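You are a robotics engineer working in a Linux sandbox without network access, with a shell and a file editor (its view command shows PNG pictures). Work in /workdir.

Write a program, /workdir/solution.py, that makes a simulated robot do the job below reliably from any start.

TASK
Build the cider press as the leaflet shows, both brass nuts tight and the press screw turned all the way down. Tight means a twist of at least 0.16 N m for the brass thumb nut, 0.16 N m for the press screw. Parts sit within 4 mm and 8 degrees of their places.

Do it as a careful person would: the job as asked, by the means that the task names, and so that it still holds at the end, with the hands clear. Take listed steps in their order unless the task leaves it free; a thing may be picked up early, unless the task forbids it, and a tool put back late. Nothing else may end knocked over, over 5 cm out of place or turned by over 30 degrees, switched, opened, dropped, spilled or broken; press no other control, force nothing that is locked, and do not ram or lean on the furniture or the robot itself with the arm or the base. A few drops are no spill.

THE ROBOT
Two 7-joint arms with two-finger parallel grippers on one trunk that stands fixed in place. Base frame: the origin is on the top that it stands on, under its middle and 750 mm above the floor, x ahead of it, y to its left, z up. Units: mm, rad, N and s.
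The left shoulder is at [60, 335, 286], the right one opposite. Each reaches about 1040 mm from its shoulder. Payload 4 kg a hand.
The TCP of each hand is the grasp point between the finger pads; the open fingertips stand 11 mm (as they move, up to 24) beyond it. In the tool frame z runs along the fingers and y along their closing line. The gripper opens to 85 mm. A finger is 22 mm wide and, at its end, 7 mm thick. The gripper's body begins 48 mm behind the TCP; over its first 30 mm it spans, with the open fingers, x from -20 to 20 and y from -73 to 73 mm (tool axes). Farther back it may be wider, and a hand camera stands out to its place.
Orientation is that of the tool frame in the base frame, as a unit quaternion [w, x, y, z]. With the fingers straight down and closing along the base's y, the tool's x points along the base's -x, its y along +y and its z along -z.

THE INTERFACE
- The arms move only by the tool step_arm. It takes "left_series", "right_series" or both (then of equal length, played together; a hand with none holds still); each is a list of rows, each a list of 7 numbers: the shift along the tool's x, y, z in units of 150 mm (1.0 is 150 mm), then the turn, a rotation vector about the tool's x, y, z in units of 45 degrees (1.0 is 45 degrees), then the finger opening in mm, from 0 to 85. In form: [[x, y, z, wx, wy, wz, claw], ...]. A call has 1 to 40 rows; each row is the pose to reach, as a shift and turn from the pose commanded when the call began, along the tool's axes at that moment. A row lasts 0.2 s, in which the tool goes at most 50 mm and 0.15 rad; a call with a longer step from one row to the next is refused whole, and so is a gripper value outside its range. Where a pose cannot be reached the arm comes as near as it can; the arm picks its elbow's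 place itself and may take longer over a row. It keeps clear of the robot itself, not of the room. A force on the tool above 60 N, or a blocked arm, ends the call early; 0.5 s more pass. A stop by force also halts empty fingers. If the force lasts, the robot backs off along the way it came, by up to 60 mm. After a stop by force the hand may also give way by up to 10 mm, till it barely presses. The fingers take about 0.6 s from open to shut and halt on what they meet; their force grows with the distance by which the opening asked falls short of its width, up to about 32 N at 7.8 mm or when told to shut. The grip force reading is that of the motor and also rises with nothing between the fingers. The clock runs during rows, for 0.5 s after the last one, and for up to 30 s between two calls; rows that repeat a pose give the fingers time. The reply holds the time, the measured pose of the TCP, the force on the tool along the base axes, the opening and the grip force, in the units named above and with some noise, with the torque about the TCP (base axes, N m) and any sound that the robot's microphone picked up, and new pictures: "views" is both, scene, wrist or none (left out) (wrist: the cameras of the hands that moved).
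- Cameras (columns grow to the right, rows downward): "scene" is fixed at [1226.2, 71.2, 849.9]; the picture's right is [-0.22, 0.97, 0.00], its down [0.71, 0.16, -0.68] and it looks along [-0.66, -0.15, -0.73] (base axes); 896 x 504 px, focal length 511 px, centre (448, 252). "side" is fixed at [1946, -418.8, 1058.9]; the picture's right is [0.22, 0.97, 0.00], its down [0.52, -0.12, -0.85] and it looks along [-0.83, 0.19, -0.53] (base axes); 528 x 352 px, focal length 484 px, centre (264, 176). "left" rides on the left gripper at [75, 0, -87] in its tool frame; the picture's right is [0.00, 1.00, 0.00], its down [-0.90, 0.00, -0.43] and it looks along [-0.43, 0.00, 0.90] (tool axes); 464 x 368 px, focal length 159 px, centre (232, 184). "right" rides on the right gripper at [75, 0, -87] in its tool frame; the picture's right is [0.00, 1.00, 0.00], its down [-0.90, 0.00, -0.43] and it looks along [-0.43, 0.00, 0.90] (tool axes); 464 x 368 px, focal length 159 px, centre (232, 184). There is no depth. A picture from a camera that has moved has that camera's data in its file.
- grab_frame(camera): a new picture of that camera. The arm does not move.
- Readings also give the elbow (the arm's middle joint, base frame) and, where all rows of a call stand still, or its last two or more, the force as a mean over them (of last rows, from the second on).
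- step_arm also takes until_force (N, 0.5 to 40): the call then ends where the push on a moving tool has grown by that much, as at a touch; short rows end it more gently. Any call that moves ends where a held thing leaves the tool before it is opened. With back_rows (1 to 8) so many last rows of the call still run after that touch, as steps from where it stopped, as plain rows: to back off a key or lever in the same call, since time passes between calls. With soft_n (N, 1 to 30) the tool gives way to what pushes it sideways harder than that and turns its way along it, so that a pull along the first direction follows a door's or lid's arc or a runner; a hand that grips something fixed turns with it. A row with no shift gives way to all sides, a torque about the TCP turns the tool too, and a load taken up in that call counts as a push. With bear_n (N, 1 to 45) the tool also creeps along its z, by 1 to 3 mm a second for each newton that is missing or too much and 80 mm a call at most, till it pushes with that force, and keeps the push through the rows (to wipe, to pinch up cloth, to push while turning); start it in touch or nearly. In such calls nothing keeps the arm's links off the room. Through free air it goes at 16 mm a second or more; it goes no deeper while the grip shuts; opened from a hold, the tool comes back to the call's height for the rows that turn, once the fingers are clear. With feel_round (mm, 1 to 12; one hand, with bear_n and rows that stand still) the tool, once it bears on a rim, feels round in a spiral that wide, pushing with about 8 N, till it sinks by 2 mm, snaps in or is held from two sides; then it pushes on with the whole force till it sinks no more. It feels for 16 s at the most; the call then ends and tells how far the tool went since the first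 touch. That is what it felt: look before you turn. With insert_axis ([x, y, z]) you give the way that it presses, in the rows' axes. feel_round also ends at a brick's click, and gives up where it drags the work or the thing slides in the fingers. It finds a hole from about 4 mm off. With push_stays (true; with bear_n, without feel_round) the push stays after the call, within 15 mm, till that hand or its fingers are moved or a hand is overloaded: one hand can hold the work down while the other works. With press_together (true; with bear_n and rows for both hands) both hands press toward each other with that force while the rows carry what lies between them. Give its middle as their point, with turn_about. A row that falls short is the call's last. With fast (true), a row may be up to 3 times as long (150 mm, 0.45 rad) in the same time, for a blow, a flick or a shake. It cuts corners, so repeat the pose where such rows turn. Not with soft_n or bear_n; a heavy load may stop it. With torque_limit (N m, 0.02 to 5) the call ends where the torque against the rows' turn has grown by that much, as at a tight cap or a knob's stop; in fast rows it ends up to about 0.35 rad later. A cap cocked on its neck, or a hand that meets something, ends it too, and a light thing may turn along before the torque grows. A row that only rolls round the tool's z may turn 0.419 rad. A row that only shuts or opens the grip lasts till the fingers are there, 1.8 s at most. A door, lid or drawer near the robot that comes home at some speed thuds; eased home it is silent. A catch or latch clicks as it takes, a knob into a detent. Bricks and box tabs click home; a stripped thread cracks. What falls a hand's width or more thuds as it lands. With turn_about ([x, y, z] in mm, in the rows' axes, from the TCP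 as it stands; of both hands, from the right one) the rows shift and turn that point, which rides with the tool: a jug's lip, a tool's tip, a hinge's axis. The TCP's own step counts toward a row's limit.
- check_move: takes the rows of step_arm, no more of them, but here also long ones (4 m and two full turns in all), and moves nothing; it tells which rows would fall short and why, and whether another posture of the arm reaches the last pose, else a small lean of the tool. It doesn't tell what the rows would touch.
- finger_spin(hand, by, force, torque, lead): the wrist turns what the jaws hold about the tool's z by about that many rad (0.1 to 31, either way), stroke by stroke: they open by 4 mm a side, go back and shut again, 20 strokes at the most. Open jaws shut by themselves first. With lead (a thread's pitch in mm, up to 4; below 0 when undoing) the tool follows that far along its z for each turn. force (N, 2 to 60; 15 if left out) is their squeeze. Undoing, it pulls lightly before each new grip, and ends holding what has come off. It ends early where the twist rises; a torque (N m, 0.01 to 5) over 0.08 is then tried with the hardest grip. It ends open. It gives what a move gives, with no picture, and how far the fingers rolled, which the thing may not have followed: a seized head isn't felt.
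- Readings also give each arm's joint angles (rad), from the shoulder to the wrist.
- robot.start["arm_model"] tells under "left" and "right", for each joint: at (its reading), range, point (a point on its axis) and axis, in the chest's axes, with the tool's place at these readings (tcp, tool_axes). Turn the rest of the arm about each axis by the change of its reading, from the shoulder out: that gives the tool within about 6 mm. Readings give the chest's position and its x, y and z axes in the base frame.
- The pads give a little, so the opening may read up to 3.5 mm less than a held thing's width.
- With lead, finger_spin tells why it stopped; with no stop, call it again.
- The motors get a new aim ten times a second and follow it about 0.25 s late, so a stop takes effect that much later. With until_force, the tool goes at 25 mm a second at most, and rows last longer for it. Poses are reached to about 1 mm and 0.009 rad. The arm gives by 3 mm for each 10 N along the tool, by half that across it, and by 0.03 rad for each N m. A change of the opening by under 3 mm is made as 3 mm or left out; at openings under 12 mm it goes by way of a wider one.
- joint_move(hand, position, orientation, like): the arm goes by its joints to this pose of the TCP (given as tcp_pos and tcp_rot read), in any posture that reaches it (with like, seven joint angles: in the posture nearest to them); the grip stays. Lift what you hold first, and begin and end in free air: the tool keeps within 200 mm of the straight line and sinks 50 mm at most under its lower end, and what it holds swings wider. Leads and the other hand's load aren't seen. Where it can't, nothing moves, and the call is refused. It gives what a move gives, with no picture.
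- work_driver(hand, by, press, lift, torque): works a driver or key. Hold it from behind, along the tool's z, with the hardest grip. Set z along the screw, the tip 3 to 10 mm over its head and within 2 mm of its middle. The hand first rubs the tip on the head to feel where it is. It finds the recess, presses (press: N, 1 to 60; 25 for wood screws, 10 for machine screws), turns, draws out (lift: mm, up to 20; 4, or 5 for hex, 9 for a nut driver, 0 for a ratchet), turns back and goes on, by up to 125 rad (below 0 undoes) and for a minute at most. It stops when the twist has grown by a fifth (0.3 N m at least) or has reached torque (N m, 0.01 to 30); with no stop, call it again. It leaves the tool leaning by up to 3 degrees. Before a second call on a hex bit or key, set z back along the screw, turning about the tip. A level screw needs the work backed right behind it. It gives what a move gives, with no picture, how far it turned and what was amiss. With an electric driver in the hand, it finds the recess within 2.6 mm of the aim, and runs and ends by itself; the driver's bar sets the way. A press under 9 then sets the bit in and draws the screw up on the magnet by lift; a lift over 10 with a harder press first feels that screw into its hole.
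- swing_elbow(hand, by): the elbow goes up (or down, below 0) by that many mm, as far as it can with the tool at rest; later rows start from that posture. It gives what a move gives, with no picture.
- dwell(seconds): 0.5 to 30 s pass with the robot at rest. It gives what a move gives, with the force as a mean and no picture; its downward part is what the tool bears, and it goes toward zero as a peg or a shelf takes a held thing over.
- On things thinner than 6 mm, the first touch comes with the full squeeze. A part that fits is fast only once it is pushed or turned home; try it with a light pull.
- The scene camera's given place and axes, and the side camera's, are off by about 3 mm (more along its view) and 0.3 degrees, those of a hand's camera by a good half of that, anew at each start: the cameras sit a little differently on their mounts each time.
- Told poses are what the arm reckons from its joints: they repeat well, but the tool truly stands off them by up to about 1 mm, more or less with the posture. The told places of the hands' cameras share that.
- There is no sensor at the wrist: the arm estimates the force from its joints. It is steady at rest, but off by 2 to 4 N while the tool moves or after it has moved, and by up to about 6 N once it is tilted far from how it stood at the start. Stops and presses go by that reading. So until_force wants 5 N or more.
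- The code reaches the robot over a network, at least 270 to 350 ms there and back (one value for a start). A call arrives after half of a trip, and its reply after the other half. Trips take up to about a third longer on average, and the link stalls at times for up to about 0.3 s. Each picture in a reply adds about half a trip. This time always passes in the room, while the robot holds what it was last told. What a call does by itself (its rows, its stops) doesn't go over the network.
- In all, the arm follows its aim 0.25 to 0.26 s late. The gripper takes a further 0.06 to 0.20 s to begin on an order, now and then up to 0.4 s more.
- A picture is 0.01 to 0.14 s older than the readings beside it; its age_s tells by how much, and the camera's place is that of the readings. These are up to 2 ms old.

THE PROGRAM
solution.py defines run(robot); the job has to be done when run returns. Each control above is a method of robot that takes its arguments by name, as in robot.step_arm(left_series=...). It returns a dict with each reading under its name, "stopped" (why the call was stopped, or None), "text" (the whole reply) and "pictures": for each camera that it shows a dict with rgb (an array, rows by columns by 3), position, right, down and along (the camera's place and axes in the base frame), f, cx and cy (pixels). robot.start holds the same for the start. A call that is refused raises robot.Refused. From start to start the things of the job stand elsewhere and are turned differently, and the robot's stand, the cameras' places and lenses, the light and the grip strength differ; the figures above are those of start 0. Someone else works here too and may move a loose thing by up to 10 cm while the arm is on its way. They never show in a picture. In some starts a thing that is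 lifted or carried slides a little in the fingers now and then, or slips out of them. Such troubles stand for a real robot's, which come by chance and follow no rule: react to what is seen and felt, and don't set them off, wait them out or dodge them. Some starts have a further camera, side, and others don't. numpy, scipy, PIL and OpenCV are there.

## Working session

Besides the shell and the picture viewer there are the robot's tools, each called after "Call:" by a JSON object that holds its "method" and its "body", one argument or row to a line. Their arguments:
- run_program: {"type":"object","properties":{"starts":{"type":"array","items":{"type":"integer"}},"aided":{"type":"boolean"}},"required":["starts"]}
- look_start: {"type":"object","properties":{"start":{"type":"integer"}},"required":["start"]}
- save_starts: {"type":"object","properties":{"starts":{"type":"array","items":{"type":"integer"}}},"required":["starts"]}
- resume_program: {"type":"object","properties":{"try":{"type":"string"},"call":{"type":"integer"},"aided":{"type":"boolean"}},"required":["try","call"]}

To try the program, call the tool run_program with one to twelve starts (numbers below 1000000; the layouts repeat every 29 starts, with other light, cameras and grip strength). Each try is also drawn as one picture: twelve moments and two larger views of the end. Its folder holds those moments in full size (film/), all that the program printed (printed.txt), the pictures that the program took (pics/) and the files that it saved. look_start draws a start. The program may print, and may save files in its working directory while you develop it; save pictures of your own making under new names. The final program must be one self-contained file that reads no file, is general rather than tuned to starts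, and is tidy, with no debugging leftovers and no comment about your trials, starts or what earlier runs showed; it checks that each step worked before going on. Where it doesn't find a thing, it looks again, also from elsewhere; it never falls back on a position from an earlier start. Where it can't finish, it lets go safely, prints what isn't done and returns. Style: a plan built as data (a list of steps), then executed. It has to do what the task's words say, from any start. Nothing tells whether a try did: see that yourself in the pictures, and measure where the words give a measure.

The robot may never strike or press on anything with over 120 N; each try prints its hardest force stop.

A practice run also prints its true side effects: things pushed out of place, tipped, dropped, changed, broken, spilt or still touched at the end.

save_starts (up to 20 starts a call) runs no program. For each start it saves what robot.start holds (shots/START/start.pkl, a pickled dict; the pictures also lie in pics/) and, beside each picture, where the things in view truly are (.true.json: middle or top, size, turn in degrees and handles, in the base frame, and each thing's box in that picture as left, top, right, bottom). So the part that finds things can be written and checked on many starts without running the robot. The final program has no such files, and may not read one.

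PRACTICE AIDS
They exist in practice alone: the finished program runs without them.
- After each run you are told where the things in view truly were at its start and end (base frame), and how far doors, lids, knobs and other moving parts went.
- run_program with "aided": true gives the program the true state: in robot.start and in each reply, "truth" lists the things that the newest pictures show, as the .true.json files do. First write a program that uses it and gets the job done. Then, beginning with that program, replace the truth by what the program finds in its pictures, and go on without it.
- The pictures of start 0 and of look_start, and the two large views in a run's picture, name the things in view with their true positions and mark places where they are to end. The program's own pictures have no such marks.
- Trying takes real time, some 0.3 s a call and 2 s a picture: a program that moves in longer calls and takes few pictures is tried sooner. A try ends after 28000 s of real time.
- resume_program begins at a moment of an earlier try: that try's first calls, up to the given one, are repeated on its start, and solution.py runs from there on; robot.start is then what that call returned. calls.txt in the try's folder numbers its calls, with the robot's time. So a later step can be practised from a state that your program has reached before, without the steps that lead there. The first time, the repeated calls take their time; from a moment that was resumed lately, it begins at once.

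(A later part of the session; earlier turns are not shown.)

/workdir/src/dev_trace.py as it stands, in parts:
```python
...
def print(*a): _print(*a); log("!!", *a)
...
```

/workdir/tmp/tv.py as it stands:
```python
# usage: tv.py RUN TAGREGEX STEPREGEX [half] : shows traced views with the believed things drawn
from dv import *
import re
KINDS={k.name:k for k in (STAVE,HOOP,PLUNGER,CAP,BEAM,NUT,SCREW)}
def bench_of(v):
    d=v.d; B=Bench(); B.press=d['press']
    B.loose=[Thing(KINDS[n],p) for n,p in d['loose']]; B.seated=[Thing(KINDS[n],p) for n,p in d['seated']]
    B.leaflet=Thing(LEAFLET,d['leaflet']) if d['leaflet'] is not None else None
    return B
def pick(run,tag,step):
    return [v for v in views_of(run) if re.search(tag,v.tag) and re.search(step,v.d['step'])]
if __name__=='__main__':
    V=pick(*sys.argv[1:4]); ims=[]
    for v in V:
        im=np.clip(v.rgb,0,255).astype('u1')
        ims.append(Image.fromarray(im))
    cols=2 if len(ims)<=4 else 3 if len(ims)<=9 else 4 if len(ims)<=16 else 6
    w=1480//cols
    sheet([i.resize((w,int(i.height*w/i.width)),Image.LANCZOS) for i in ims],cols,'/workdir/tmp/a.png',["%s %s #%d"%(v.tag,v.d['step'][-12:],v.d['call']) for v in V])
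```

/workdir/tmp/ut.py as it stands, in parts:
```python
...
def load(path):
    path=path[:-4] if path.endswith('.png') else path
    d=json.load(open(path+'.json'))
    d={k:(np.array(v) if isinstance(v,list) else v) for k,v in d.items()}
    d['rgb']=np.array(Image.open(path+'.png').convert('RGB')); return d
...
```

```bash
cd /workdir; cat src/80_build.py; cat src/dev_common.py src/dev_trace.py
```

```text
# ---------------------------------------------------------------- building

HOVER = 10.0
TRIES, MOVES = 6, 5
PECKS = np.r_[circle(1.1, all_round(6)[[0, 3, 1, 4, 2, 5]]), circle(2.3, all_round(10))]

# Seat is the part's pose in the press, and guide the thing that it is sighted against. The other numbers are heights
# over the seat: where the way in begins, where the hand lets go, and how much higher it may come to a stop.
Place = namedtuple("Place", "title kind seat guide mouth let_go slack most_lean", defaults=(0.0, 5.0, MOST_LEAN))
# Seat is the part's pose when it is all the way down, and travel how far the thread takes it.
Tighten = namedtuple("Tighten", "title kind seat travel pitch torque")


class Builder(Worker):
    """Carries out the steps of a plan."""

    def __init__(self, robot, plan):
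        super().__init__(robot)
        self.to_do = list(plan)

    @property
    def wanted(self):
        return [step.kind for step in self.to_do if isinstance(step, Place)]

    @property
    def ready_arms(self):
        return sorted(self.arms, key=lambda arm: arm is not self.arm)

    def examine(self, kind):
        """A loose thing of this kind. Unless the rack holds it in place, it is looked at closely from two sides."""
        bench = self.bench
        kinds = next(kinds for kinds in LOOK_ALIKES if kind in kinds)
        things = [thing for thing in bench.loose if thing.kind in kinds]
        for thing in sorted(things, key=lambda thing: thing.kind is not kind):
            if bench.rack_place(thing.kind, thing.pose) is not None:
                return thing
            views = self.look_round(thing.core, 120 + kind.size / 2, ignore=thing)
            fit = best_of(locate(other, thing.core, views, bench, thing) for other in kinds if other in self.wanted)
            if fit.support < FAIR:
                bench.loose.remove(thing)
                raise Trouble(f"the {thing.kind.name} is no longer where it was", thing)
            thing.kind, thing.pose = fit.kind, fit.pose
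            if fit.kind is kind:
                return thing
        raise Trouble(f"no {kind.name} was found")

    def take_hold(self, thing, transfer):
        """Comes up to the thing, makes sure that it is still there, and shuts the fingers on it."""
        self.use(transfer.arm)
        arm = self.arm
        arm.opening = transfer.opening
        self.travel(thing.pose @ transfer.grasp @ shift(0, 0, -APPROACH))
        if self.bench.rack_place(thing.kind, thing.pose) is None:
            fit = refit(thing.kind, thing.pose, [self.look()], self.bench, thing)
            if fit.support < FAINT:
                raise Trouble(f"the {thing.kind.name} is no longer where it was")
            thing.pose = fit.pose
        hand = thing.pose @ transfer.grasp
        arm.creep(hand @ shift(0, 0, 10 - APPROACH), hand)
        arm.grip(0)
        if not -4 < arm.width - transfer.width < (7 if thing.kind is SCREW else 3):
            arm.grip(transfer.opening)
            raise Trouble(f"the fingers did not shut on the {thing.kind.name} as they should")

    def pick_up(self, thing, transfer):
        try:
            self.take_hold(thing, transfer)
        except Trouble:
            self.bench.lost.append(thing)
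            raise
        finally:
            self.bench.loose.remove(thing)
        arm = self.arm
        off = untwist(inverse(arm.pose) @ thing.pose @ transfer.grasp) * (1, 0, 1, 0, 1, 0)
        arm.load = Load(thing.kind, twist(off) @ inverse(transfer.grasp), arm.width, thing.pose)
        arm.creep(shift(0, 0, APPROACH) @ arm.aim)

    def see_load(self, view):
        """Finds how the part now sits in the fingers. The long parts may turn there, and the hoop sags."""
        arm, kind = self.arm, self.arm.load.kind
        pads = arm.pose @ shift(0, 0, fingertip(arm.load.width) - 8)
        play = (1.5, 0.3, 1e-2, 0.03 if kind is HOOP else 1e-3, 0.02, 0.03 if kind in (HOOP, BEAM) else 1e-3)
        fit = best_of(refine(kind, arm.held.pose, [view], play, pivot=pads, reaches=reaches)
                      for reaches in (REACHES, (7, 5) + REACHES))
        if fit.support > FAINT:
            arm.load = arm.load._replace(pose=inverse(arm.pose) @ fit.pose)

    def see_guide(self, kind, view):
        """How far what the part goes onto stands from where it was taken to be."""
        bench, arm = self.bench, self.arm
        if kind is BASE:
            sighted = fit_sieve([view], bench.press, arm.mount, 5)
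            return sighted[0] @ inverse(bench.press) if sighted else np.eye(4)
        guide = next(thing for thing in bench.seated if thing.kind is kind)
        fit = refine(kind, guide.pose, [view], LEVEL_PLAY, bench.screens(guide) + [arm.held])
        return fit.pose @ inverse(guide.pose) if fit.support > FAINT else np.eye(4)

    def work_in(self, goal, low_enough):
        """Lowers the part to its goal; where it meets a rim, tries a little to each side.
        Tells whether it got there."""
        arm = self.arm
        hand = goal @ inverse(arm.load.pose)
        offset, lowest = np.zeros(3), np.inf
        arm.creep(shift(0, 0, arm.aim[2, 3] - hand[2, 3] - 3) @ hand)
        while True:
            arm.feel(shift(offset - 6 * Z) @ hand)
            height = arm.pose[2, 3] - hand[2, 3]
            if height < low_enough:
                return True
            if height < lowest - 2.5:
                lowest, offsets = height, iter(offset + PECKS)
            backed_off = shift(offset + (height + 4) * Z) @ hand
            offset = next(offsets, None)
            if offset is None:
                return False
            arm.move(backed_off, shift(offset + (height + 4) * Z) @ hand, stride=4.0)

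    def let_go(self):
        arm = self.arm
        width, arm.load = arm.load.width, None
        arm.grip(width + LET_GO_BY)
        arm.creep(arm.aim @ shift(0, 0, -APPROACH))

    def set_down(self, goal):
        """Puts the part down on the bench."""
        arm = self.arm
        self.travel(shift(0, 0, APPROACH) @ goal @ inverse(arm.load.pose))
        self.see_load(self.look())
        self.work_in(goal, 10.0)
        self.bench.loose.insert(0, Thing(arm.load.kind, goal))
        self.let_go()

    def drag(self, thing, arm, hand, step):
        """Slides the thing along under the shut fingertips."""
        self.use(arm)
        arm.opening = 0.0
        self.travel(shift(0, 0, APPROACH) @ hand)
        arm.feel(shift(0, 0, -5) @ hand)
        arm.move(step @ arm.aim, stride=6.0, bear_n=8)
        thing.pose = step @ thing.pose
        arm.creep(shift(0, 0, APPROACH) @ arm.aim)

    def move_aside(self, thing):
        """Brings a thing that lies awkwardly to where it is easier to take."""
        bench = self.bench
        for rests in filter(None, resting_places(thing, bench, self.arms)):
            transfer = plan_transfer(thing, np.array(rests), bench, self.ready_arms)
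            if transfer:
                self.pick_up(thing, transfer)
                self.set_down(transfer.goal)
                return
        drag = plan_drag(thing, bench, self.ready_arms)
        if not drag:
            bench.loose.sort(key=lambda other: other is thing)
            raise Trouble(f"there is no way to take the {thing.kind.name}")
        self.drag(thing, *drag)

    def fetch(self, step):
        """Picks up a part so that it can go on its seat, and gives the goal there."""
        goals = shift(0, 0, step.let_go) @ self.bench.press @ step.seat @ step.kind.fits
        for _ in range(MOVES):
            thing = self.examine(step.kind)
            transfer = plan_transfer(thing, goals, self.bench, self.ready_arms, step.most_lean,
                                     step.mouth - step.let_go + HOVER)
            if transfer:
                self.pick_up(thing, transfer)
                return transfer.goal
            self.move_aside(thing)
        raise Trouble(f"the {step.kind.name} could not be stood upright")

    def see_seated(self, thing, views, rises=(0,)):
        """The best fit of a part on its seat or this far above it, however it is turned."""
        screens = self.bench.screens(thing)
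        spins = (0, 20 * DEG, -20 * DEG) if thing.kind is SCREW else (0,)
        play = (1.5, 1.5, 1e-3 if len(views) == 1 else 2, 0.01, 0.01, 0.1)
        return best_of(refine(thing.kind, shift(0, 0, rise) @ thing.pose @ turn(Z * spin), views, play, screens)
                       for rise in rises for spin in spins)

    def is_seated(self, thing):
        """Whether the pictures show the part on its seat: from where the hand is, else from two more sides."""
        def agrees(fit):
            return fit.support > FAIR and np.linalg.norm(carry(fit.pose, thing.kind.core) - thing.core) < 4

        views = [self.look()]
        if agrees(self.see_seated(thing, views)):
            return True
        for _ in range(2):
            views.append(self.look_at(thing.top, 150, views, ignore=thing))
        return agrees(self.see_seated(thing, views, np.arange(0, 25, 4)))

    def place(self, step):
        """Fetches a part and puts it on its seat."""
        goal = self.fetch(step)
        arm, bench = self.arm, self.bench
        self.travel(shift(0, 0, step.mouth - step.let_go + HOVER) @ goal @ inverse(arm.load.pose))
        view = self.look()
        self.see_load(view)
        if not self.work_in(self.see_guide(step.guide, view) @ goal, step.slack):
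            raise Trouble(f"the {step.kind.name} does not go in")
        thing = Thing(step.kind, shift(0, 0, -step.let_go) @ goal)
        bench.seated.append(thing)
        try:
            self.let_go()
            if not self.is_seated(thing):
                raise Trouble(f"the {step.kind.name} is not on its seat")
        except Trouble:
            bench.lost.append(bench.seated.pop())
            raise

    def tighten(self, step):
        """Turns a part down its thread until it resists with the torque asked."""
        bench = self.bench
        seat = bench.press @ step.seat
        thing = min((thing for thing in bench.seated if thing.kind is step.kind),
                    key=lambda thing: np.linalg.norm(thing.pose[:3, 3] - seat[:3, 3]))
        transfer = plan_transfer(thing, thing.pose @ step.kind.twins, bench, self.ready_arms, 0.0)
        if not transfer:
            raise Trouble(f"there is no way to take the {step.kind.name}")
        self.take_hold(thing, transfer)
        arm = self.arm
        arm.feel(shift(0, 0, -4) @ arm.aim, 6)
        start = arm.pose[2, 3]
        while True:
            arm.follow(self.robot.finger_spin(hand=arm.side, by=31, force=15, torque=step.torque, lead=step.pitch))
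            if arm.reply["stopped"] or start - arm.pose[2, 3] > step.travel + 5:
                break
        outcome, arm.opening = arm.reply["stopped"], arm.width
        arm.creep(shift(0, 0, APPROACH) @ arm.aim)
        if "torque" not in (outcome or ""):
            raise Trouble(f"the {step.kind.name} did not get tight")
        thing.pose = frame(thing.pose[:3, :3], seat[:3, 3])
        if not self.is_seated(thing):
            raise Trouble(f"the {step.kind.name} is not all the way down")

    def back_out(self):
        """Lifts the hand clear, and puts down what it holds where that came from."""
        arm = self.arm
        with contextlib.suppress(Trouble):
            arm.play(arm.path([arm.raised(arm.aim, arm.aim[2, 3] + APPROACH)], 8.0), until_force=25)
        if arm.is_tangled():
            self.park()
        if arm.load:
            self.set_down(arm.load.origin)

    def attempt(self, title, *actions):
        """Does the actions; on trouble, tells of it. Gives whether all went well."""
        try:
            for action in actions:
                action()
        except (Trouble, self.robot.Refused) as trouble:
            print(f"{title}: {trouble}")
            if isinstance(trouble, Trouble) and trouble.lost:
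                self.bench.lost.append(trouble.lost)
            return False
        return True

    def carry_out(self, step):
        """Tries a step several times, looking round anew in between. Tells whether it was done."""
        action = functools.partial(self.place if isinstance(step, Place) else self.tighten, step)
        return self.attempt(step.title, action) or any(
            self.attempt(step.title, self.back_out, lambda: self.survey(self.wanted), action) for _ in range(TRIES - 1))

    def build(self):
        if not self.attempt("take stock", lambda: self.survey(self.wanted, self.get_bearings())):
            return
        while self.to_do and self.carry_out(self.to_do[0]):
            self.to_do.pop(0)
        if self.to_do:
            self.attempt("let go", self.back_out)
        self.attempt("take the hand away", self.park)


def make_plan():
    """The leaflet's steps. The ring of staves is closed last on the side of the rack."""
    plan = []
    for number, slot in enumerate((0, 11, 1, 10, 2, 9, 3, 8, 5, 6, 4, 7), 1):
        seat = turn(Z * SLOT_ANGLES[slot]) @ shift(SLOT_RADIUS, 0, SLOT_FLOOR)
        plan.append(Place(f"set stave {number}", STAVE, seat, BASE, mouth=88, slack=9))
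    plan += [Place("put the hoop over the posts", HOOP, shift(0, 0, HOOP_SEAT), BASE, mouth=89, let_go=20, slack=1),
             Place("put the plunger in", PLUNGER, shift(0, 0, SIEVE_TOP), BASE, mouth=73),
             Place("put the cap on the plunger", CAP, shift(0, 0, 120), PLUNGER, mouth=10),
             Place("put the beam on the posts", BEAM, shift(0, 0, BEAM_SEAT), HOOP, mouth=30)]
    for number, post in enumerate(POST_PLACES, 1):
        plan += [Place(f"put nut {number} on its post", NUT, shift(*post, 172.5), BEAM, mouth=8.5, slack=4.5, most_lean=0),
                 Tighten(f"tighten nut {number}", NUT, shift(*post, 165), travel=9, pitch=1.25, torque=0.3)]
    return plan + [Place("put the screw into the beam", SCREW, shift(0, 0, 145), BEAM, mouth=24, slack=6),
                   Tighten("turn the screw down", SCREW, shift(0, 0, 137), travel=9, pitch=1.5, torque=0.3)]


def run(robot):
    builder = Builder(robot, make_plan())
    builder.build()
    print("Not done: " + "; ".join(step.title for step in builder.to_do) if builder.to_do else "The press is built.")

import pickle, time
np.set_printoptions(precision=2, suppress=True, linewidth=200)
LOG = open("log.txt", "w", buffering=1)
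import builtins, traceback
def log(*a): builtins.print(*a, file=LOG)
VF = open("views.pkl", "wb")
def keep(tag, v, **k):
    pickle.dump(dict(tag=tag, told=v.told, pose=v.pose, rgb=v.rgb, hand=v.hand, f=v.focal, **k), VF); VF.flush(); return v
def dump():
    import resource
    r = resource.getrusage(resource.RUSAGE_SELF); log("cpu %.0fs mem %.0f MB" % (r.ru_utime + r.ru_stime, r.ru_maxrss / 1024))
cv2.setNumThreads(1)
READINGS = ("time_s", "left_", "right_", "chest ")
class Proxy:
    def __init__(self, robot, first=0):
        self.r, self.n, self.Refused = robot, first, robot.Refused
        self.start = dict(robot.start)
        self.truth = self.start.get("truth")
    def __getattr__(self, name):
        def call(**k):
            out = getattr(self.r, name)(**k)
            self.n += 1
            if out.get("pictures"): self.truth = out.get("truth")
            extra = [l for l in out["text"].split("\n") if l and not l.startswith(READINGS) and "joints allow" not in l and "stops so far" not in l and "changed by as much" not in l and l != "taken" and "push on" not in l]
            if extra: log("   #%d %s t=%s" % (self.n, name, out.get("time_s")), " | ".join(extra)[:420])
            return out
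        return call
def rel(press, pose): return untwist(inverse(press) @ pose) * [1,1,1,1/DEG,1/DEG,1/DEG]
T0 = time.time()
CUR = {}
def desc(kind, pose):
    B = CUR["b"].bench
    c = carry(inverse(B.press) @ pose, kind.core); ax = (inverse(B.press) @ pose)[:3]
    return "%s(%.1f,%.1f,%.1f t%.0f a%.0f y%.1f)" % (kind.name, *c, np.arccos(np.clip(ax[2, 2], -1, 1)) / DEG, heading(ax[:, 2]) / DEG, heading(ax[:, 0]) / DEG)
def state():
    b = CUR["b"]; B = b.bench; L = b.arm.load
    ts = lambda l: [(t.kind.name, t.pose.copy()) for t in l]
    return dict(press=B.press, loose=ts(B.loose), seated=ts(B.seated), leaflet=B.leaflet.pose if B.leaflet else None, side=b.arm.side,
                load=(L.kind.name, L.pose, L.width, L.origin) if L else None, step=b.to_do[0].title if b.to_do else "", call=b.robot.n, truth=b.robot.truth,
                lost=ts(B.lost), mounts=[a.mount for a in b.arms], left=len(b.to_do))
def wrap(owner, name, after=None, before=None):
    get, put = (owner.__getitem__, owner.__setitem__) if isinstance(owner, dict) else (lambda n: getattr(owner, n), lambda n, f: setattr(owner, n, f))
    old = get(name)
    def new(*a, **k):
        pre = before(*a, **k) if before else None
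        t = time.time()
        out = old(*a, **k)
        if after: after(out, pre, time.time() - t, *a, **k)
        return out
    put(name, new)
import sys
G = globals()
def caller():
    f = sys._getframe(2)
    while f.f_code.co_name in ("new", "<lambda>", "<genexpr>", "<listcomp>", "look_at", "on_refine", "look", "best_of", "refit", "look_round", "on_locate", "on_share", "is_still_there"): f = f.f_back
    return f.f_code.co_name
wrap(Arm, "look", lambda v, p, t, arm, press: keep(caller(), v, **state()))
wrap(Worker, "room_views", lambda vs, p, t, w: [keep("room", v, **state()) for v in vs])
wrap(Worker, "calibrate", lambda o, p, t, w: log("FIT", w.arm.side, untwist(w.bench.press) * [1,1,1,1,1,1000], untwist(w.arm.mount) * [1,1,1,1000,1000,1000]))
def on_survey(o, p, t, w, *a):
    B = w.bench
    log("STOCK %.0fs" % t, sum(x.kind is STAVE for x in B.loose), " ".join(desc(x.kind, x.pose) for x in B.loose if B.rack_place(x.kind, x.pose) is None), "leaflet", bool(B.leaflet), "cloth", bool(B.cloth))
wrap(Worker, "survey", on_survey)
SHARE = {}
def on_share(o, p, t, fit, *a): SHARE[fit.pose.tobytes()] = o
wrap(G, "credit", on_share)
def on_locate(f, p, t, kind, place, views, *a, **k):
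    log("  locate", caller(), len(views), desc(kind, f.pose), "%.2f %.1fs" % (f.support, t))
wrap(G, "locate", on_locate)
def on_refine(f, p, t, kind, pose, views, *a, **k):
    c = caller()
    if c in ("take_hold", "see_load", "see_guide", "see_seated"):
        fr = CUR["b"].arm.pose if c in ("take_hold", "see_load") else CUR["b"].bench.press
        d = carry(f.pose, kind.core) - carry(pose, kind.core); r = untwist(f.pose @ inverse(pose))[3:] / DEG
        log("  %s %s sup %.2f d" % (c, kind.name, f.support), fr[:3, :3].T @ d, fr[:3, :3].T @ r, len(views))
wrap(G, "refine", on_refine)
def on_sieve(o, p, t, views, press, *a):
    if caller() == "see_guide": log("  sieve", rel(press, o[0])[[0, 1, 5]] if o else None)
wrap(G, "fit_sieve", on_sieve)
def on_plan(tr, p, t, thing, goals, *a, **k):
    if not tr: return log("  plan none %.1fs" % t, len(goals))
    pk, pl = thing.pose @ tr.grasp, tr.goal @ tr.grasp
    tip = carry(tr.grasp, (0, 0, fingertip(tr.width)))
    log("  plan %s w%.0f tip" % (tr.arm.side, tr.width), tip, "lean %.0f/%.0f" % (angle_between(pk[:3, 2], -Z) / DEG, angle_between(pl[:3, 2], -Z) / DEG), "ease %.2f/%.2f" % (tr.arm.ease(pk), tr.arm.ease(pl)), "->", desc(thing.kind, tr.goal), "%.1fs" % t)
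wrap(G, "plan_transfer", on_plan)
wrap(Builder, "take_hold", lambda o, p, t, b, *a: log("  width %.1f" % b.arm.width))
def on_feel(o, p, t, arm, stop, *a):
    log("  feel", "touch" if o else "free", rel(CUR["b"].bench.press, arm.pose @ arm.load.pose if arm.load else arm.pose)[:3], "left %.1f" % (arm.pose[2, 3] - stop[2, 3]), "F", arm.reply[arm.side + "_force"])
wrap(Arm, "feel", on_feel)
def on_follow(o, p, t, arm, reply, wanted=None):
    if wanted is not None:
        e = untwist(inverse(wanted) @ arm.pose)
        if np.abs(e[:3]).max() > 1.5 or np.abs(e[3:]).max() > .02: log("    off", e[:3], e[3:] * 1000, arm.joints)
wrap(Arm, "follow", on_follow)
for name in ("place", "tighten"):
    wrap(Builder, name, before=lambda b, step: log("== %s  #%d %.0fs" % (step.title, b.robot.n, time.time() - T0)))
wrap(G, "plan_drag", lambda o, p, t, thing, *a: log("  drag", o and (o[0].side, CUR["b"].bench.press[:3, :3].T @ o[2][:3, 3]), "%.0fs" % t))
def before_move(arm, *stops, **k):
    if len(stops) == 3:
        P = np.array(arm.path(stops, 35.0)); e = arm.ease(P).min(); r = CUR["b"].bench.room(arm.body(P, max(arm.width, arm.opening), arm.load))
        if e < -0.15 or r < 1 or stops[0][2, 3] > 375: log("    route h%.0f ease %.2f room %.1f" % (stops[0][2, 3], e, r))
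wrap(Arm, "move", before=before_move)
_print = print
def print(*a): _print(*a); log("!!", *a)
def run(robot):
    robot = Proxy(robot)
    b = CUR["b"] = Builder(robot, make_plan())
    try:
        trial(b)
        print("Not done: " + "; ".join(step.title for step in b.to_do[:2]) if b.to_do else "The press is built.")
    except Exception as e:
        log(traceback.format_exc()); _print("CRASH", repr(e)[:200])
    finally:
        log("END #%d %.0fs" % (robot.n, time.time() - T0)); dump()
def trial(b): b.build()
```

```bash
cd /workdir; grep -n "put the screw" runs/023_start58/log.txt; sed -n '/== put the screw/,$p' runs/023_start58/log.txt | cut -c1-330 | head -50; cat tmp/t_p.py; cat tmp/ed.py; ls shots | head -40; ls runs/022_start0 runs/021_start0 runs/017_start29
```

```text
222:== put the screw into the beam  #335 2314s
231:!! put the screw into the beam: the left arm fell short of its pose
236:!! put the screw into the beam: the left arm finds no way home
241:!! put the screw into the beam: the left arm finds no way home
246:!! put the screw into the beam: the left arm finds no way home
251:!! put the screw into the beam: the left arm finds no way home
256:!! put the screw into the beam: the left arm finds no way home
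269:!! Not done: put the screw into the beam; turn the screw down
== put the screw into the beam  #335 2314s
  locate examine 2 screw(-181.9,-23.0,34.0 t90 a82 y173.0) 0.51 2.4s
  plan left w54 tip [ 3.09 -1.79 47.67] lean 50/40 ease 1.00/1.00 -> screw(0.0,0.0,198.0 t0 a0 y-150.0) 1.1s
    route h300 ease -0.62 room 11.0
  take_hold screw sup 0.47 d [-1.29  0.86  1.55] [0.67 0.01 0.55] 1
  width 54.8
    route h260 ease -0.67 room 4.2
   #346 step_arm t=1358.7 left hand out of reach, approached as far as the arm can: row 25 (row 25: joint 5, 7 at its end (1 is at the shoulder); short by 8.0 mm and 0.157 rad)
    off [-0.82  6.21  3.29] [  11.19   29.55 -144.47] [-0.17  0.63 -0.97  1.65  3.06 -0.79  3.06]
!! put the screw into the beam: the left arm fell short of its pose
   #349 swing_elbow t=1364.2 left hand out of reach, approached as far as the arm can: row 1
   #350 swing_elbow t=1365.7 left hand out of reach, approached as far as the arm can: row 1
   #351 swing_elbow t=1367.5 left hand out of reach, approached as far as the arm can: row 1
   #352 swing_elbow t=1369.0 left hand out of reach, approached as far as the arm can: row 1
!! put the screw into the beam: the left arm finds no way home
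   #355 swing_elbow t=1374.3 left hand out of reach, approached as far as the arm can: row 1
   #356 swing_elbow t=1375.9 left hand out of reach, approached as far as the arm can: row 1
   #357 swing_elbow t=1377.5 left hand out of reach, approached as far as the arm can: row 1
   #358 swing_elbow t=1379.1 left hand out of reach, approached as far as the arm can: row 1
!! put the screw into the beam: the left arm finds no way home
   #361 swing_elbow t=1384.6 left hand out of reach, approached as far as the arm can: row 1
   #362 swing_elbow t=1386.2 left hand out of reach, approached as far as the arm can: row 1
   #363 swing_elbow t=1387.8 left hand out of reach, approached as far as the arm can: row 1
   #364 swing_elbow t=1389.4 left hand out of reach, approached as far as the arm can: row 1
!! put the screw into the beam: the left arm finds no way home
   #367 swing_elbow t=1395.1 left hand out of reach, approached as far as the arm can: row 1
   #368 swing_elbow t=1396.9 left hand out of reach, approached as far as the arm can: row 1
   #369 swing_elbow t=1398.5 left hand out of reach, approached as far as the arm can: row 1
   #370 swing_elbow t=1400.0 left hand out of reach, approached as far as the arm can: row 1
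!! put the screw into the beam: the left arm finds no way home
   #373 swing_elbow t=1406.0 left hand out of reach, approached as far as the arm can: row 1
   #374 swing_elbow t=1407.5 left hand out of reach, approached as far as the arm can: row 1
   #375 swing_elbow t=1409.1 left hand out of reach, approached as far as the arm can: row 1
   #376 swing_elbow t=1410.7 left hand out of reach, approached as far as the arm can: row 1
!! put the screw into the beam: the left arm finds no way home
    off [-0.72  0.03  0.46] [-7.57  2.76 48.58] [ 0.92  0.52  1.23  0.74  1.82 -2.05 -3.06]
    off [-0.26 -0.51  0.61] [-5.39 -0.05 30.91] [ 0.92  0.52  1.22  0.74  1.82 -2.05 -3.06]
   #381 swing_elbow t=1425.7 left hand out of reach, approached as far as the arm can: row 1
   #382 swing_elbow t=1427.2 left hand out of reach, approached as far as the arm can: row 1
   #383 swing_elbow t=1428.8 left hand out of reach, approached as far as the arm can: row 1
   #384 swing_elbow t=1430.4 left hand out of reach, approached as far as the arm can: row 1
!! let go: the left arm finds no way home
   #386 swing_elbow t=1433.0 left hand out of reach, approached as far as the arm can: row 1
   #387 swing_elbow t=1434.6 left hand out of reach, approached as far as the arm can: row 1
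   #388 swing_elbow t=1436.1 left hand out of reach, approached as far as the arm can: row 1
   #389 swing_elbow t=1437.7 left hand out of reach, approached as far as the arm can: row 1
!! take the hand away: the left arm finds no way home
!! Not done: put the screw into the beam; turn the screw down
END #389 2472s
cpu 125s mem 329 MB
from tv import *
class Rob: pass
r=Rob(); r.start=pickle.load(open('/workdir/shots/0/start.pkl','rb'))
arms=[Arm(r,'left'),Arm(r,'right')]
v=[v for v in views_of('021_start0') if v.tag=='take_hold'][-1]; B=bench_of(v)
th=[t for t in B.loose if t.kind is SCREW][0]
step=make_plan()[-2]
goals=B.press@step.seat@SCREW.fits
tr=plan_transfer(th,goals,B,arms,step.most_lean,33)
A=tr.arm; A.aim=shift(0,0,45)@th.pose@tr.grasp; A.joints[6]=A.posture(A.aim).roll*A.roll_sense
goal=shift(0,0,33)@tr.goal@tr.grasp
P=np.array(A.path([A.raised(A.aim,300),A.raised(goal,300),goal],35))
p=A.posture(P)
print(np.c_[P[:,:3,3],p.length,p.lean,p.bend,p.roll,A.ease(P)][::2])
print(r.start['arm_model']['left']['range'])
import glob
def sub(a, b, n=1):
    hits=[(p,open(p).read()) for p in sorted(glob.glob('/workdir/src/[1-9][0-9]_*.py'))]
    total=sum(s.count(a) for p,s in hits)
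    assert total==n,(a[:80],total)
    for p,s in hits:
        if a in s: open(p,'w').write(s.replace(a,b))
def swap(start, end, new):
    """replace from the start marker up to (not including) the end marker (None: end of file)"""
    hits=[(p,open(p).read()) for p in sorted(glob.glob('/workdir/src/[1-9][0-9]_*.py'))]
    hits=[(p,s) for p,s in hits if start in s]
    assert len(hits)==1 and hits[0][1].count(start)==1,(start,len(hits))
    p,s=hits[0]; i=s.index(start); j=len(s) if end is None else s.index(end,i+1)
    open(p,'w').write(s[:i]+new+s[j:])
0
1
10
11
12
13
14
15
16
17
18
19
2
20
21
22
23
24
25
26
27
28
3
4
5
6
7
8
9
runs/017_start29:
calls.txt
film.png
log.txt
printed.txt
solution.py
views.pkl

runs/021_start0:
calls.txt
film.png
log.txt
printed.txt
solution.py

runs/022_start0:
calls.txt
film.png
log.txt
printed.txt
solution.py
```

View /workdir/runs/023_start58/film.png

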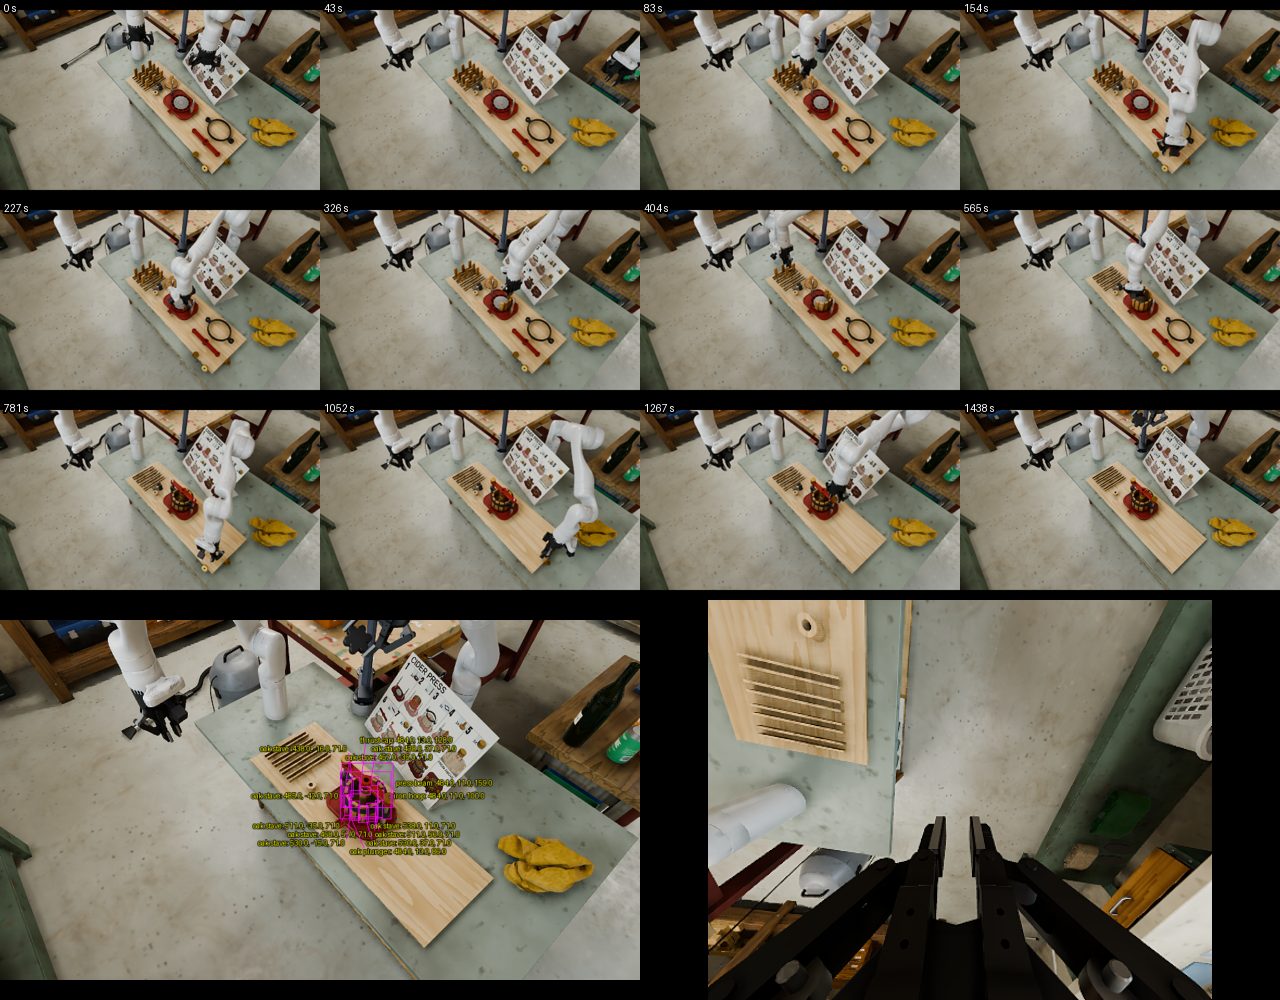

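```bash
cd /workdir; cat tmp/tv.py tmp/dv.py tmp/t_plan.py; cat build.sh; for r in runs/023_start*; do echo $r; grep -n -B3 -A2 "route h" $r/log.txt | cut -c1-200; done; ls -la runs/*/views.pkl
```

```text
# usage: tv.py RUN TAGREGEX STEPREGEX [half] : shows traced views with the believed things drawn
from dv import *
import re
KINDS={k.name:k for k in (STAVE,HOOP,PLUNGER,CAP,BEAM,NUT,SCREW)}
def bench_of(v):
    d=v.d; B=Bench(); B.press=d['press']
    B.loose=[Thing(KINDS[n],p) for n,p in d['loose']]; B.seated=[Thing(KINDS[n],p) for n,p in d['seated']]
    B.leaflet=Thing(LEAFLET,d['leaflet']) if d['leaflet'] is not None else None
    return B
def pick(run,tag,step):
    return [v for v in views_of(run) if re.search(tag,v.tag) and re.search(step,v.d['step'])]
if __name__=='__main__':
    V=pick(*sys.argv[1:4]); ims=[]
    for v in V:
        im=np.clip(v.rgb,0,255).astype('u1')
        ims.append(Image.fromarray(im))
    cols=2 if len(ims)<=4 else 3 if len(ims)<=9 else 4 if len(ims)<=16 else 6
    w=1480//cols
    sheet([i.resize((w,int(i.height*w/i.width)),Image.LANCZOS) for i in ims],cols,'/workdir/tmp/a.png',["%s %s #%d"%(v.tag,v.d['step'][-12:],v.d['call']) for v in V])
import os,sys,pickle,json,time,glob; sys.path.insert(0,'/workdir/tmp')
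for _f in sorted(glob.glob('/workdir/src/[1-9][0-9]_*.py')): exec(compile(open(_f).read(),_f,'exec'))
from ut import load, sheet
from PIL import Image, ImageDraw
np.set_printoptions(precision=2,suppress=True,linewidth=200)
def mk(d):
    t=d['told']; h,w=d['rgb'].shape[:2]
    v=View(dict(right=t[:3,0],down=t[:3,1],along=t[:3,2],position=t[:3,3],f=d['f'],cx=w/2,cy=h/2,rgb=d['rgb']),press=d.get('press'),hand=d['hand']); v.pose=d['pose']; v.tag=d.get('tag'); v.d=d; return v
def overlay(view,items,centre=None,half=None,size=300,screens=(),layer=None):
    # items: list of (kind,pose)
    pts=[view.project(carry(p,outline(s,p,view,screens).points)) for s,p in items]
    allp=np.concatenate(pts) if pts else np.zeros((0,2))
    if centre is None: c=(allp.min(0)+allp.max(0))/2 if len(allp) else view.middle
    else: c=view.project(centre)
    if half is None: half=max(20,np.ptp(allp,axis=0).max()*.62) if len(allp) else 100
    k=size/2/half
    M=np.array([[k,0,size/2-k*c[0]],[0,k,size/2-k*c[1]]])
    src=view.rgb.astype('f4') if layer is None else np.dstack([view.layer(layer)*255]*3)
    im=np.clip(cv2.warpAffine(src,M,(size,size),flags=cv2.INTER_CUBIC),0,255).astype('u1')
    for i,P in enumerate(pts):
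        for q in P*k+M[:,2]: cv2.circle(im,(int(q[0]*16),int(q[1]*16)),14,[(0,255,255),(255,0,255),(0,255,0),(0,80,255)][i%4],-1,cv2.LINE_AA,4)
    return im
def views_of(run):
    d=f'/workdir/runs/{run}'
    f=open((d if os.path.isdir(d) else sorted(glob.glob(d+'*'))[0])+'/views.pkl','rb'); out=[]
    while True:
        try: x=pickle.load(f)
        except Exception: break
        out+=x if isinstance(x,list) else [x]
    return [mk(v) for v in out]
def survey(run):
    V=views_of(run)
    B=Bench(); B.press=[v for v in V if 'press' in v.d][0].d['press']
    for v in V: v.press=B.press
    return B,[v for v in V if v.tag in('call','calr','sur')],[v for v in V if v.tag=='room'],V[0].d.get('truth')
RUNS=[r.split('/')[-1] for r in sorted(glob.glob('/workdir/runs/01[67]_*'))]
def desc(B,f):
    c=carry(inverse(B.press)@f.pose,f.kind.core); ax=(inverse(B.press)@f.pose)[:3]
    return "%s(%.1f,%.1f,%.1f t%.0f a%.0f y%.1f)"%(f.kind.name,*c,np.arccos(np.clip(ax[2,2],-1,1))/DEG,heading(ax[:,2])/DEG,heading(ax[:,0])/DEG)
from tv import *
class Rob: pass
r=Rob(); r.start=pickle.load(open('/workdir/shots/0/start.pkl','rb'))
arms=[Arm(r,'right'),Arm(r,'left')]
plan=make_plan()
def stock(run):
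    d=pickle.load(open(f'/workdir/tmp/stock_{run}.pkl','rb')); B=Bench(); B.press=d['press']; B.leaflet=Thing(LEAFLET,d['leaflet'])
    if d['cloth']: B.cloth=Thing(Kind("cloth", None, [Round(72, (0, 55), at[:2]) for at in d['cloth']]), np.eye(4))
    B.loose=[Thing(KINDS[n],p) for n,p in d['loose']]; return B
for run in RUNS[int(sys.argv[1]):int(sys.argv[2])]:
    B=stock(run); print(run)
    for step in plan:
        if not isinstance(step,Place): continue
        th=[x for x in B.loose if x.kind is step.kind]
        if not th: print('  missing',step.title); continue
        th=th[0]
        for rep in range(3):
            if not re.search(sys.argv[3],step.title): break
            t=time.time()
            goals=shift(0,0,step.let_go)@B.press@step.seat@step.kind.fits
            tr=plan_transfer(th,goals,B,arms,step.most_lean,step.mouth-step.let_go+HOVER); final=bool(tr)
            if not tr: tr=next(filter(None,(plan_transfer(th,np.array(g),B,arms) for g in resting_places(th,B,arms) if g)),None)
            if not tr: print('  NONE',desc(B,th),'%.1fs'%(time.time()-t)); break
            pk,pl=th.pose@tr.grasp,tr.goal@tr.grasp
            print('  ',desc(B,th),tr.arm.side[0],tr.width,tr.opening-tr.width,carry(tr.grasp,(0,0,fingertip(tr.width))).round(1),"lean %.0f/%.0f"%(angle_between(pk[:3,2],-Z)/DEG,angle_between(pl[:3,2],-Z)/DEG),"ease %.2f/%.2f"%(tr.arm.ease(pk),tr.arm.ease(pl)),'' if final else '-> rest','%.1fs'%(time.time()-t))
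            arms.sort(key=lambda a:a is not tr.arm)
            th.pose=tr.goal
            if final: break
        B.loose.remove(th); th.pose=B.press@step.seat; B.seated.append(th)
#!/bin/bash
cd /workdir; cat src/[1-9][0-9]_*.py $(for f in "$@"; do echo src/dev_$f.py; done) > solution.py; python -c "import ast;ast.parse(open('solution.py').read())"
runs/023_start58
222-== put the screw into the beam  #335 2314s
223-  locate examine 2 screw(-181.9,-23.0,34.0 t90 a82 y173.0) 0.51 2.4s
224-  plan left w54 tip [ 3.09 -1.79 47.67] lean 50/40 ease 1.00/1.00 -> screw(0.0,0.0,198.0 t0 a0 y-150.0) 1.1s
225:    route h300 ease -0.62 room 11.0
226-  take_hold screw sup 0.47 d [-1.29  0.86  1.55] [0.67 0.01 0.55] 1
227-  width 54.8
228:    route h260 ease -0.67 room 4.2
229-   #346 step_arm t=1358.7 left hand out of reach, approached as far as the arm can: row 25 (row 25: joint 5, 7 at its end (1 is at the shoulder); short by 8.0 mm and 0.157 rad)
230-    off [-0.82  6.21  3.29] [  11.19   29.55 -144.47] [-0.17  0.63 -0.97  1.65  3.06 -0.79  3.06]
runs/023_start62
1:    route h335 ease -0.41 room 20.0
2-FIT left [484.07  10.34   0.     0.     0.   787.28] [-1.87 -1.45  3.83 -2.96  0.82 -3.96]
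3-    off [-1.56  1.14  0.3 ] [ 0.96  1.76 -1.15] [-0.31  0.4   0.05  1.25 -0.02  1.49  1.35]
runs/023_start64
328-   #467 step_arm t=1688.0 hardest press of base, trunk or arm so far: 70 N
329-  locate examine 2 screw(239.8,16.7,34.1 t90 a120 y-149.1) 0.56 2.3s
330-  plan left w54 tip [ 6.49 -3.75 48.64] lean 43/47 ease 0.80/1.00 -> screw(0.0,0.0,198.0 t0 a0 y-135.0) 0.1s
331:    route h140 ease -0.75 room 17.1
332-   #468 step_arm t=1698.2 hardest press of base, trunk or arm so far: 70 N
333-   #469 step_arm t=1703.0 hardest press of base, trunk or arm so far: 70 N
--
337-   #472 step_arm t=1708.9 hardest press of base, trunk or arm so far: 70 N
338-  width 55.1
339-   #473 step_arm t=1711.6 hardest press of base, trunk or arm so far: 70 N
340:    route h300 ease -0.73 room 10.4
341-   #474 step_arm t=1721.7 hardest press of base, trunk or arm so far: 70 N
342-   #475 step_arm t=1725.8 hardest press of base, trunk or arm so far: 70 N
runs/023_start65
1:    route h318 ease -0.73 room 20.0
2-   #3 swing_elbow t=12.4 right hand out of reach, approached as far as the arm can: row 1
3-FIT left [484.42  10.06   0.     0.     0.   784.54] [ 0.02 -1.85 -1.57  1.04 -0.62  5.16]
runs/023_start67
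1:    route h244 ease -0.88 room 20.0
2-    off [-0.45 -0.87  1.9 ] [-3.64 -1.66  1.46] [ 0.21  0.71 -0.44  1.07  0.29  1.42  1.69]
3-FIT left [483.94  81.34   0.     0.     0.   786.94] [ 0.04  0.54  0.28 -0.67 -0.5  -3.73]
runs/023_start68
1:    route h339 ease -0.59 room 20.0
2-    off [2.13 1.02 0.2 ] [ 0.3  -6.32  4.9 ] [ 0.48  0.78 -0.16  0.88  0.12  1.49  1.8 ]
3-FIT left [484.46  11.98   0.     0.     0.   789.83] [-0.14  0.48  1.6  -1.48  5.98  1.64]
-rw-r--r-- 1 agent agent 18468033 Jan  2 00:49 runs/007_start0/views.pkl
-rw-r--r-- 1 agent agent  5129465 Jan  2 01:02 runs/008_start0/views.pkl
-rw-r--r-- 1 agent agent 10257467 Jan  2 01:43 runs/009_start0/views.pkl
-rw-r--r-- 1 agent agent  6154083 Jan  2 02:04 runs/010_start0/views.pkl
-rw-r--r-- 1 agent agent  4102980 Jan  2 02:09 runs/011_start0/views.pkl
-rw-r--r-- 1 agent agent 10257094 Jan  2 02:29 runs/012_start0/views.pkl
-rw-r--r-- 1 agent agent  6667434 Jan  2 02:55 runs/013_start0/views.pkl
-rw-r--r-- 1 agent agent        5 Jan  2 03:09 runs/014_start1/views.pkl
-rw-r--r-- 1 agent agent        5 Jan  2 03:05 runs/014_start10/views.pkl
-rw-r--r-- 1 agent agent        5 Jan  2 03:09 runs/014_start2/views.pkl
-rw-r--r-- 1 agent agent        5 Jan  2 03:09 runs/014_start3/views.pkl
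-rw-r--r-- 1 agent agent        5 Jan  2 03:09 runs/014_start4/views.pkl
-rw-r--r-- 1 agent agent        5 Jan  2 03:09 runs/014_start5/views.pkl
-rw-r--r-- 1 agent agent        5 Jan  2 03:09 runs/014_start7/views.pkl
-rw-r--r-- 1 agent agent        5 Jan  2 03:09 runs/014_start8/views.pkl
-rw-r--r-- 1 agent agent  1915325 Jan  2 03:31 runs/015_start10/views.pkl
-rw-r--r-- 1 agent agent  1915325 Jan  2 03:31 runs/015_start4/views.pkl
-rw-r--r-- 1 agent agent 10120780 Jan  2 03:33 runs/016_start10/views.pkl
-rw-r--r-- 1 agent agent 10120780 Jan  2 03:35 runs/017_start29/views.pkl
-rw-r--r-- 1 agent agent 10120780 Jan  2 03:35 runs/017_start33/views.pkl
-rw-r--r-- 1 agent agent 10120780 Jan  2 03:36 runs/017_start35/views.pkl
-rw-r--r-- 1 agent agent 10120780 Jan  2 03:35 runs/017_start38/views.pkl
-rw-r--r-- 1 agent agent 10120780 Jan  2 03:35 runs/017_start41/views.pkl
-rw-r--r-- 1 agent agent 10120780 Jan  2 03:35 runs/017_start42/views.pkl
-rw-r--r-- 1 agent agent 10120780 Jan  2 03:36 runs/017_start46/views.pkl
-rw-r--r-- 1 agent agent 10120780 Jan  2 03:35 runs/017_start48/views.pkl
-rw-r--r-- 1 agent agent 10120780 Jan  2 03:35 runs/017_start52/views.pkl
-rw-r--r-- 1 agent agent 10120780 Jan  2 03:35 runs/017_start55/views.pkl
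```

```bash
cd /workdir; python3 -c "
import pickle,numpy as np
np.set_printoptions(precision=3,suppress=True,linewidth=200)
s=pickle.load(open('shots/0/start.pkl','rb'))
for side in ('left','right'):
    m=s['arm_model'][side]
    for k,v in m.items(): print(side,k,np.array(v).tolist())
print(s['chest position'],s['chest axes'])
"
```

```text
left at [0.04573, 0.37717, -0.6524, 1.45264, 0.23038, 1.38876, 2.43351]
left range [[-3.05433, 3.05433], [-2.19911, 2.19911], [-3.05433, 3.05433], [0.03491, 2.53073], [-3.05433, 3.05433], [-2.04204, 2.04204], [-3.05433, 3.05433]]
left point [[60.0, 330.0, -128.3], [60.2, 335.4, 0.0], [137.9, 338.2, 195.6], [211.5, 329.7, 392.7], [363.7, 191.9, 356.4], [442.9, 124.2, 337.2], [442.9, 124.2, 169.7]]
left axis [[0.0, 0.0, -1.0], [0.0458, 0.999, 0.0], [0.3678, -0.0169, 0.9297], [0.6003, 0.7679, -0.2236], [0.7486, -0.6378, -0.181], [0.6487, 0.761, 0.001], [0.0007, 0.0007, -1.0]]
left slides [False, False, False, False, False, False, False]
left tcp [443.0, 124.3, 27.7]
left tool_axes [[-1.0, -0.0022, -0.0007], [-0.0022, 1.0, 0.0007], [0.0007, 0.0007, -1.0]]
right at [-0.80896, 0.58032, -1.46939, 1.54985, 0.57788, 1.53065, 2.47697]
right range [[-3.05433, 3.05433], [-2.19911, 2.19911], [-3.05433, 3.05433], [0.03491, 2.53073], [-3.05433, 3.05433], [-2.04204, 2.04204], [-3.05433, 3.05433]]
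right point [[60.0, -330.0, -128.3], [56.1, -333.7, 0.0], [131.1, -421.6, 176.0], [207.6, -500.8, 355.4], [368.2, -367.9, 351.0], [451.4, -302.4, 346.9], [451.6, -302.1, 179.5]]
right axis [[0.0, 0.0, 1.0], [0.7236, 0.6903, 0.0], [-0.3785, 0.3968, -0.8363], [-0.5011, 0.6718, 0.5455], [-0.786, -0.6171, 0.0379], [-0.6175, 0.7866, -0.0005], [-0.002, -0.001, 1.0]]
right slides [False, False, False, False, False, False, False]
right tcp [451.9, -301.9, 37.4]
right tool_axes [[-1.0, -0.001, -0.002], [-0.001, 1.0, 0.001], [0.002, 0.001, -1.0]]
[-0.1, -0.0, 285.8] [[1.0, 0.0004, 0.0], [-0.0004, 1.0, 0.0], [0.0, 0.0, 1.0]]
```

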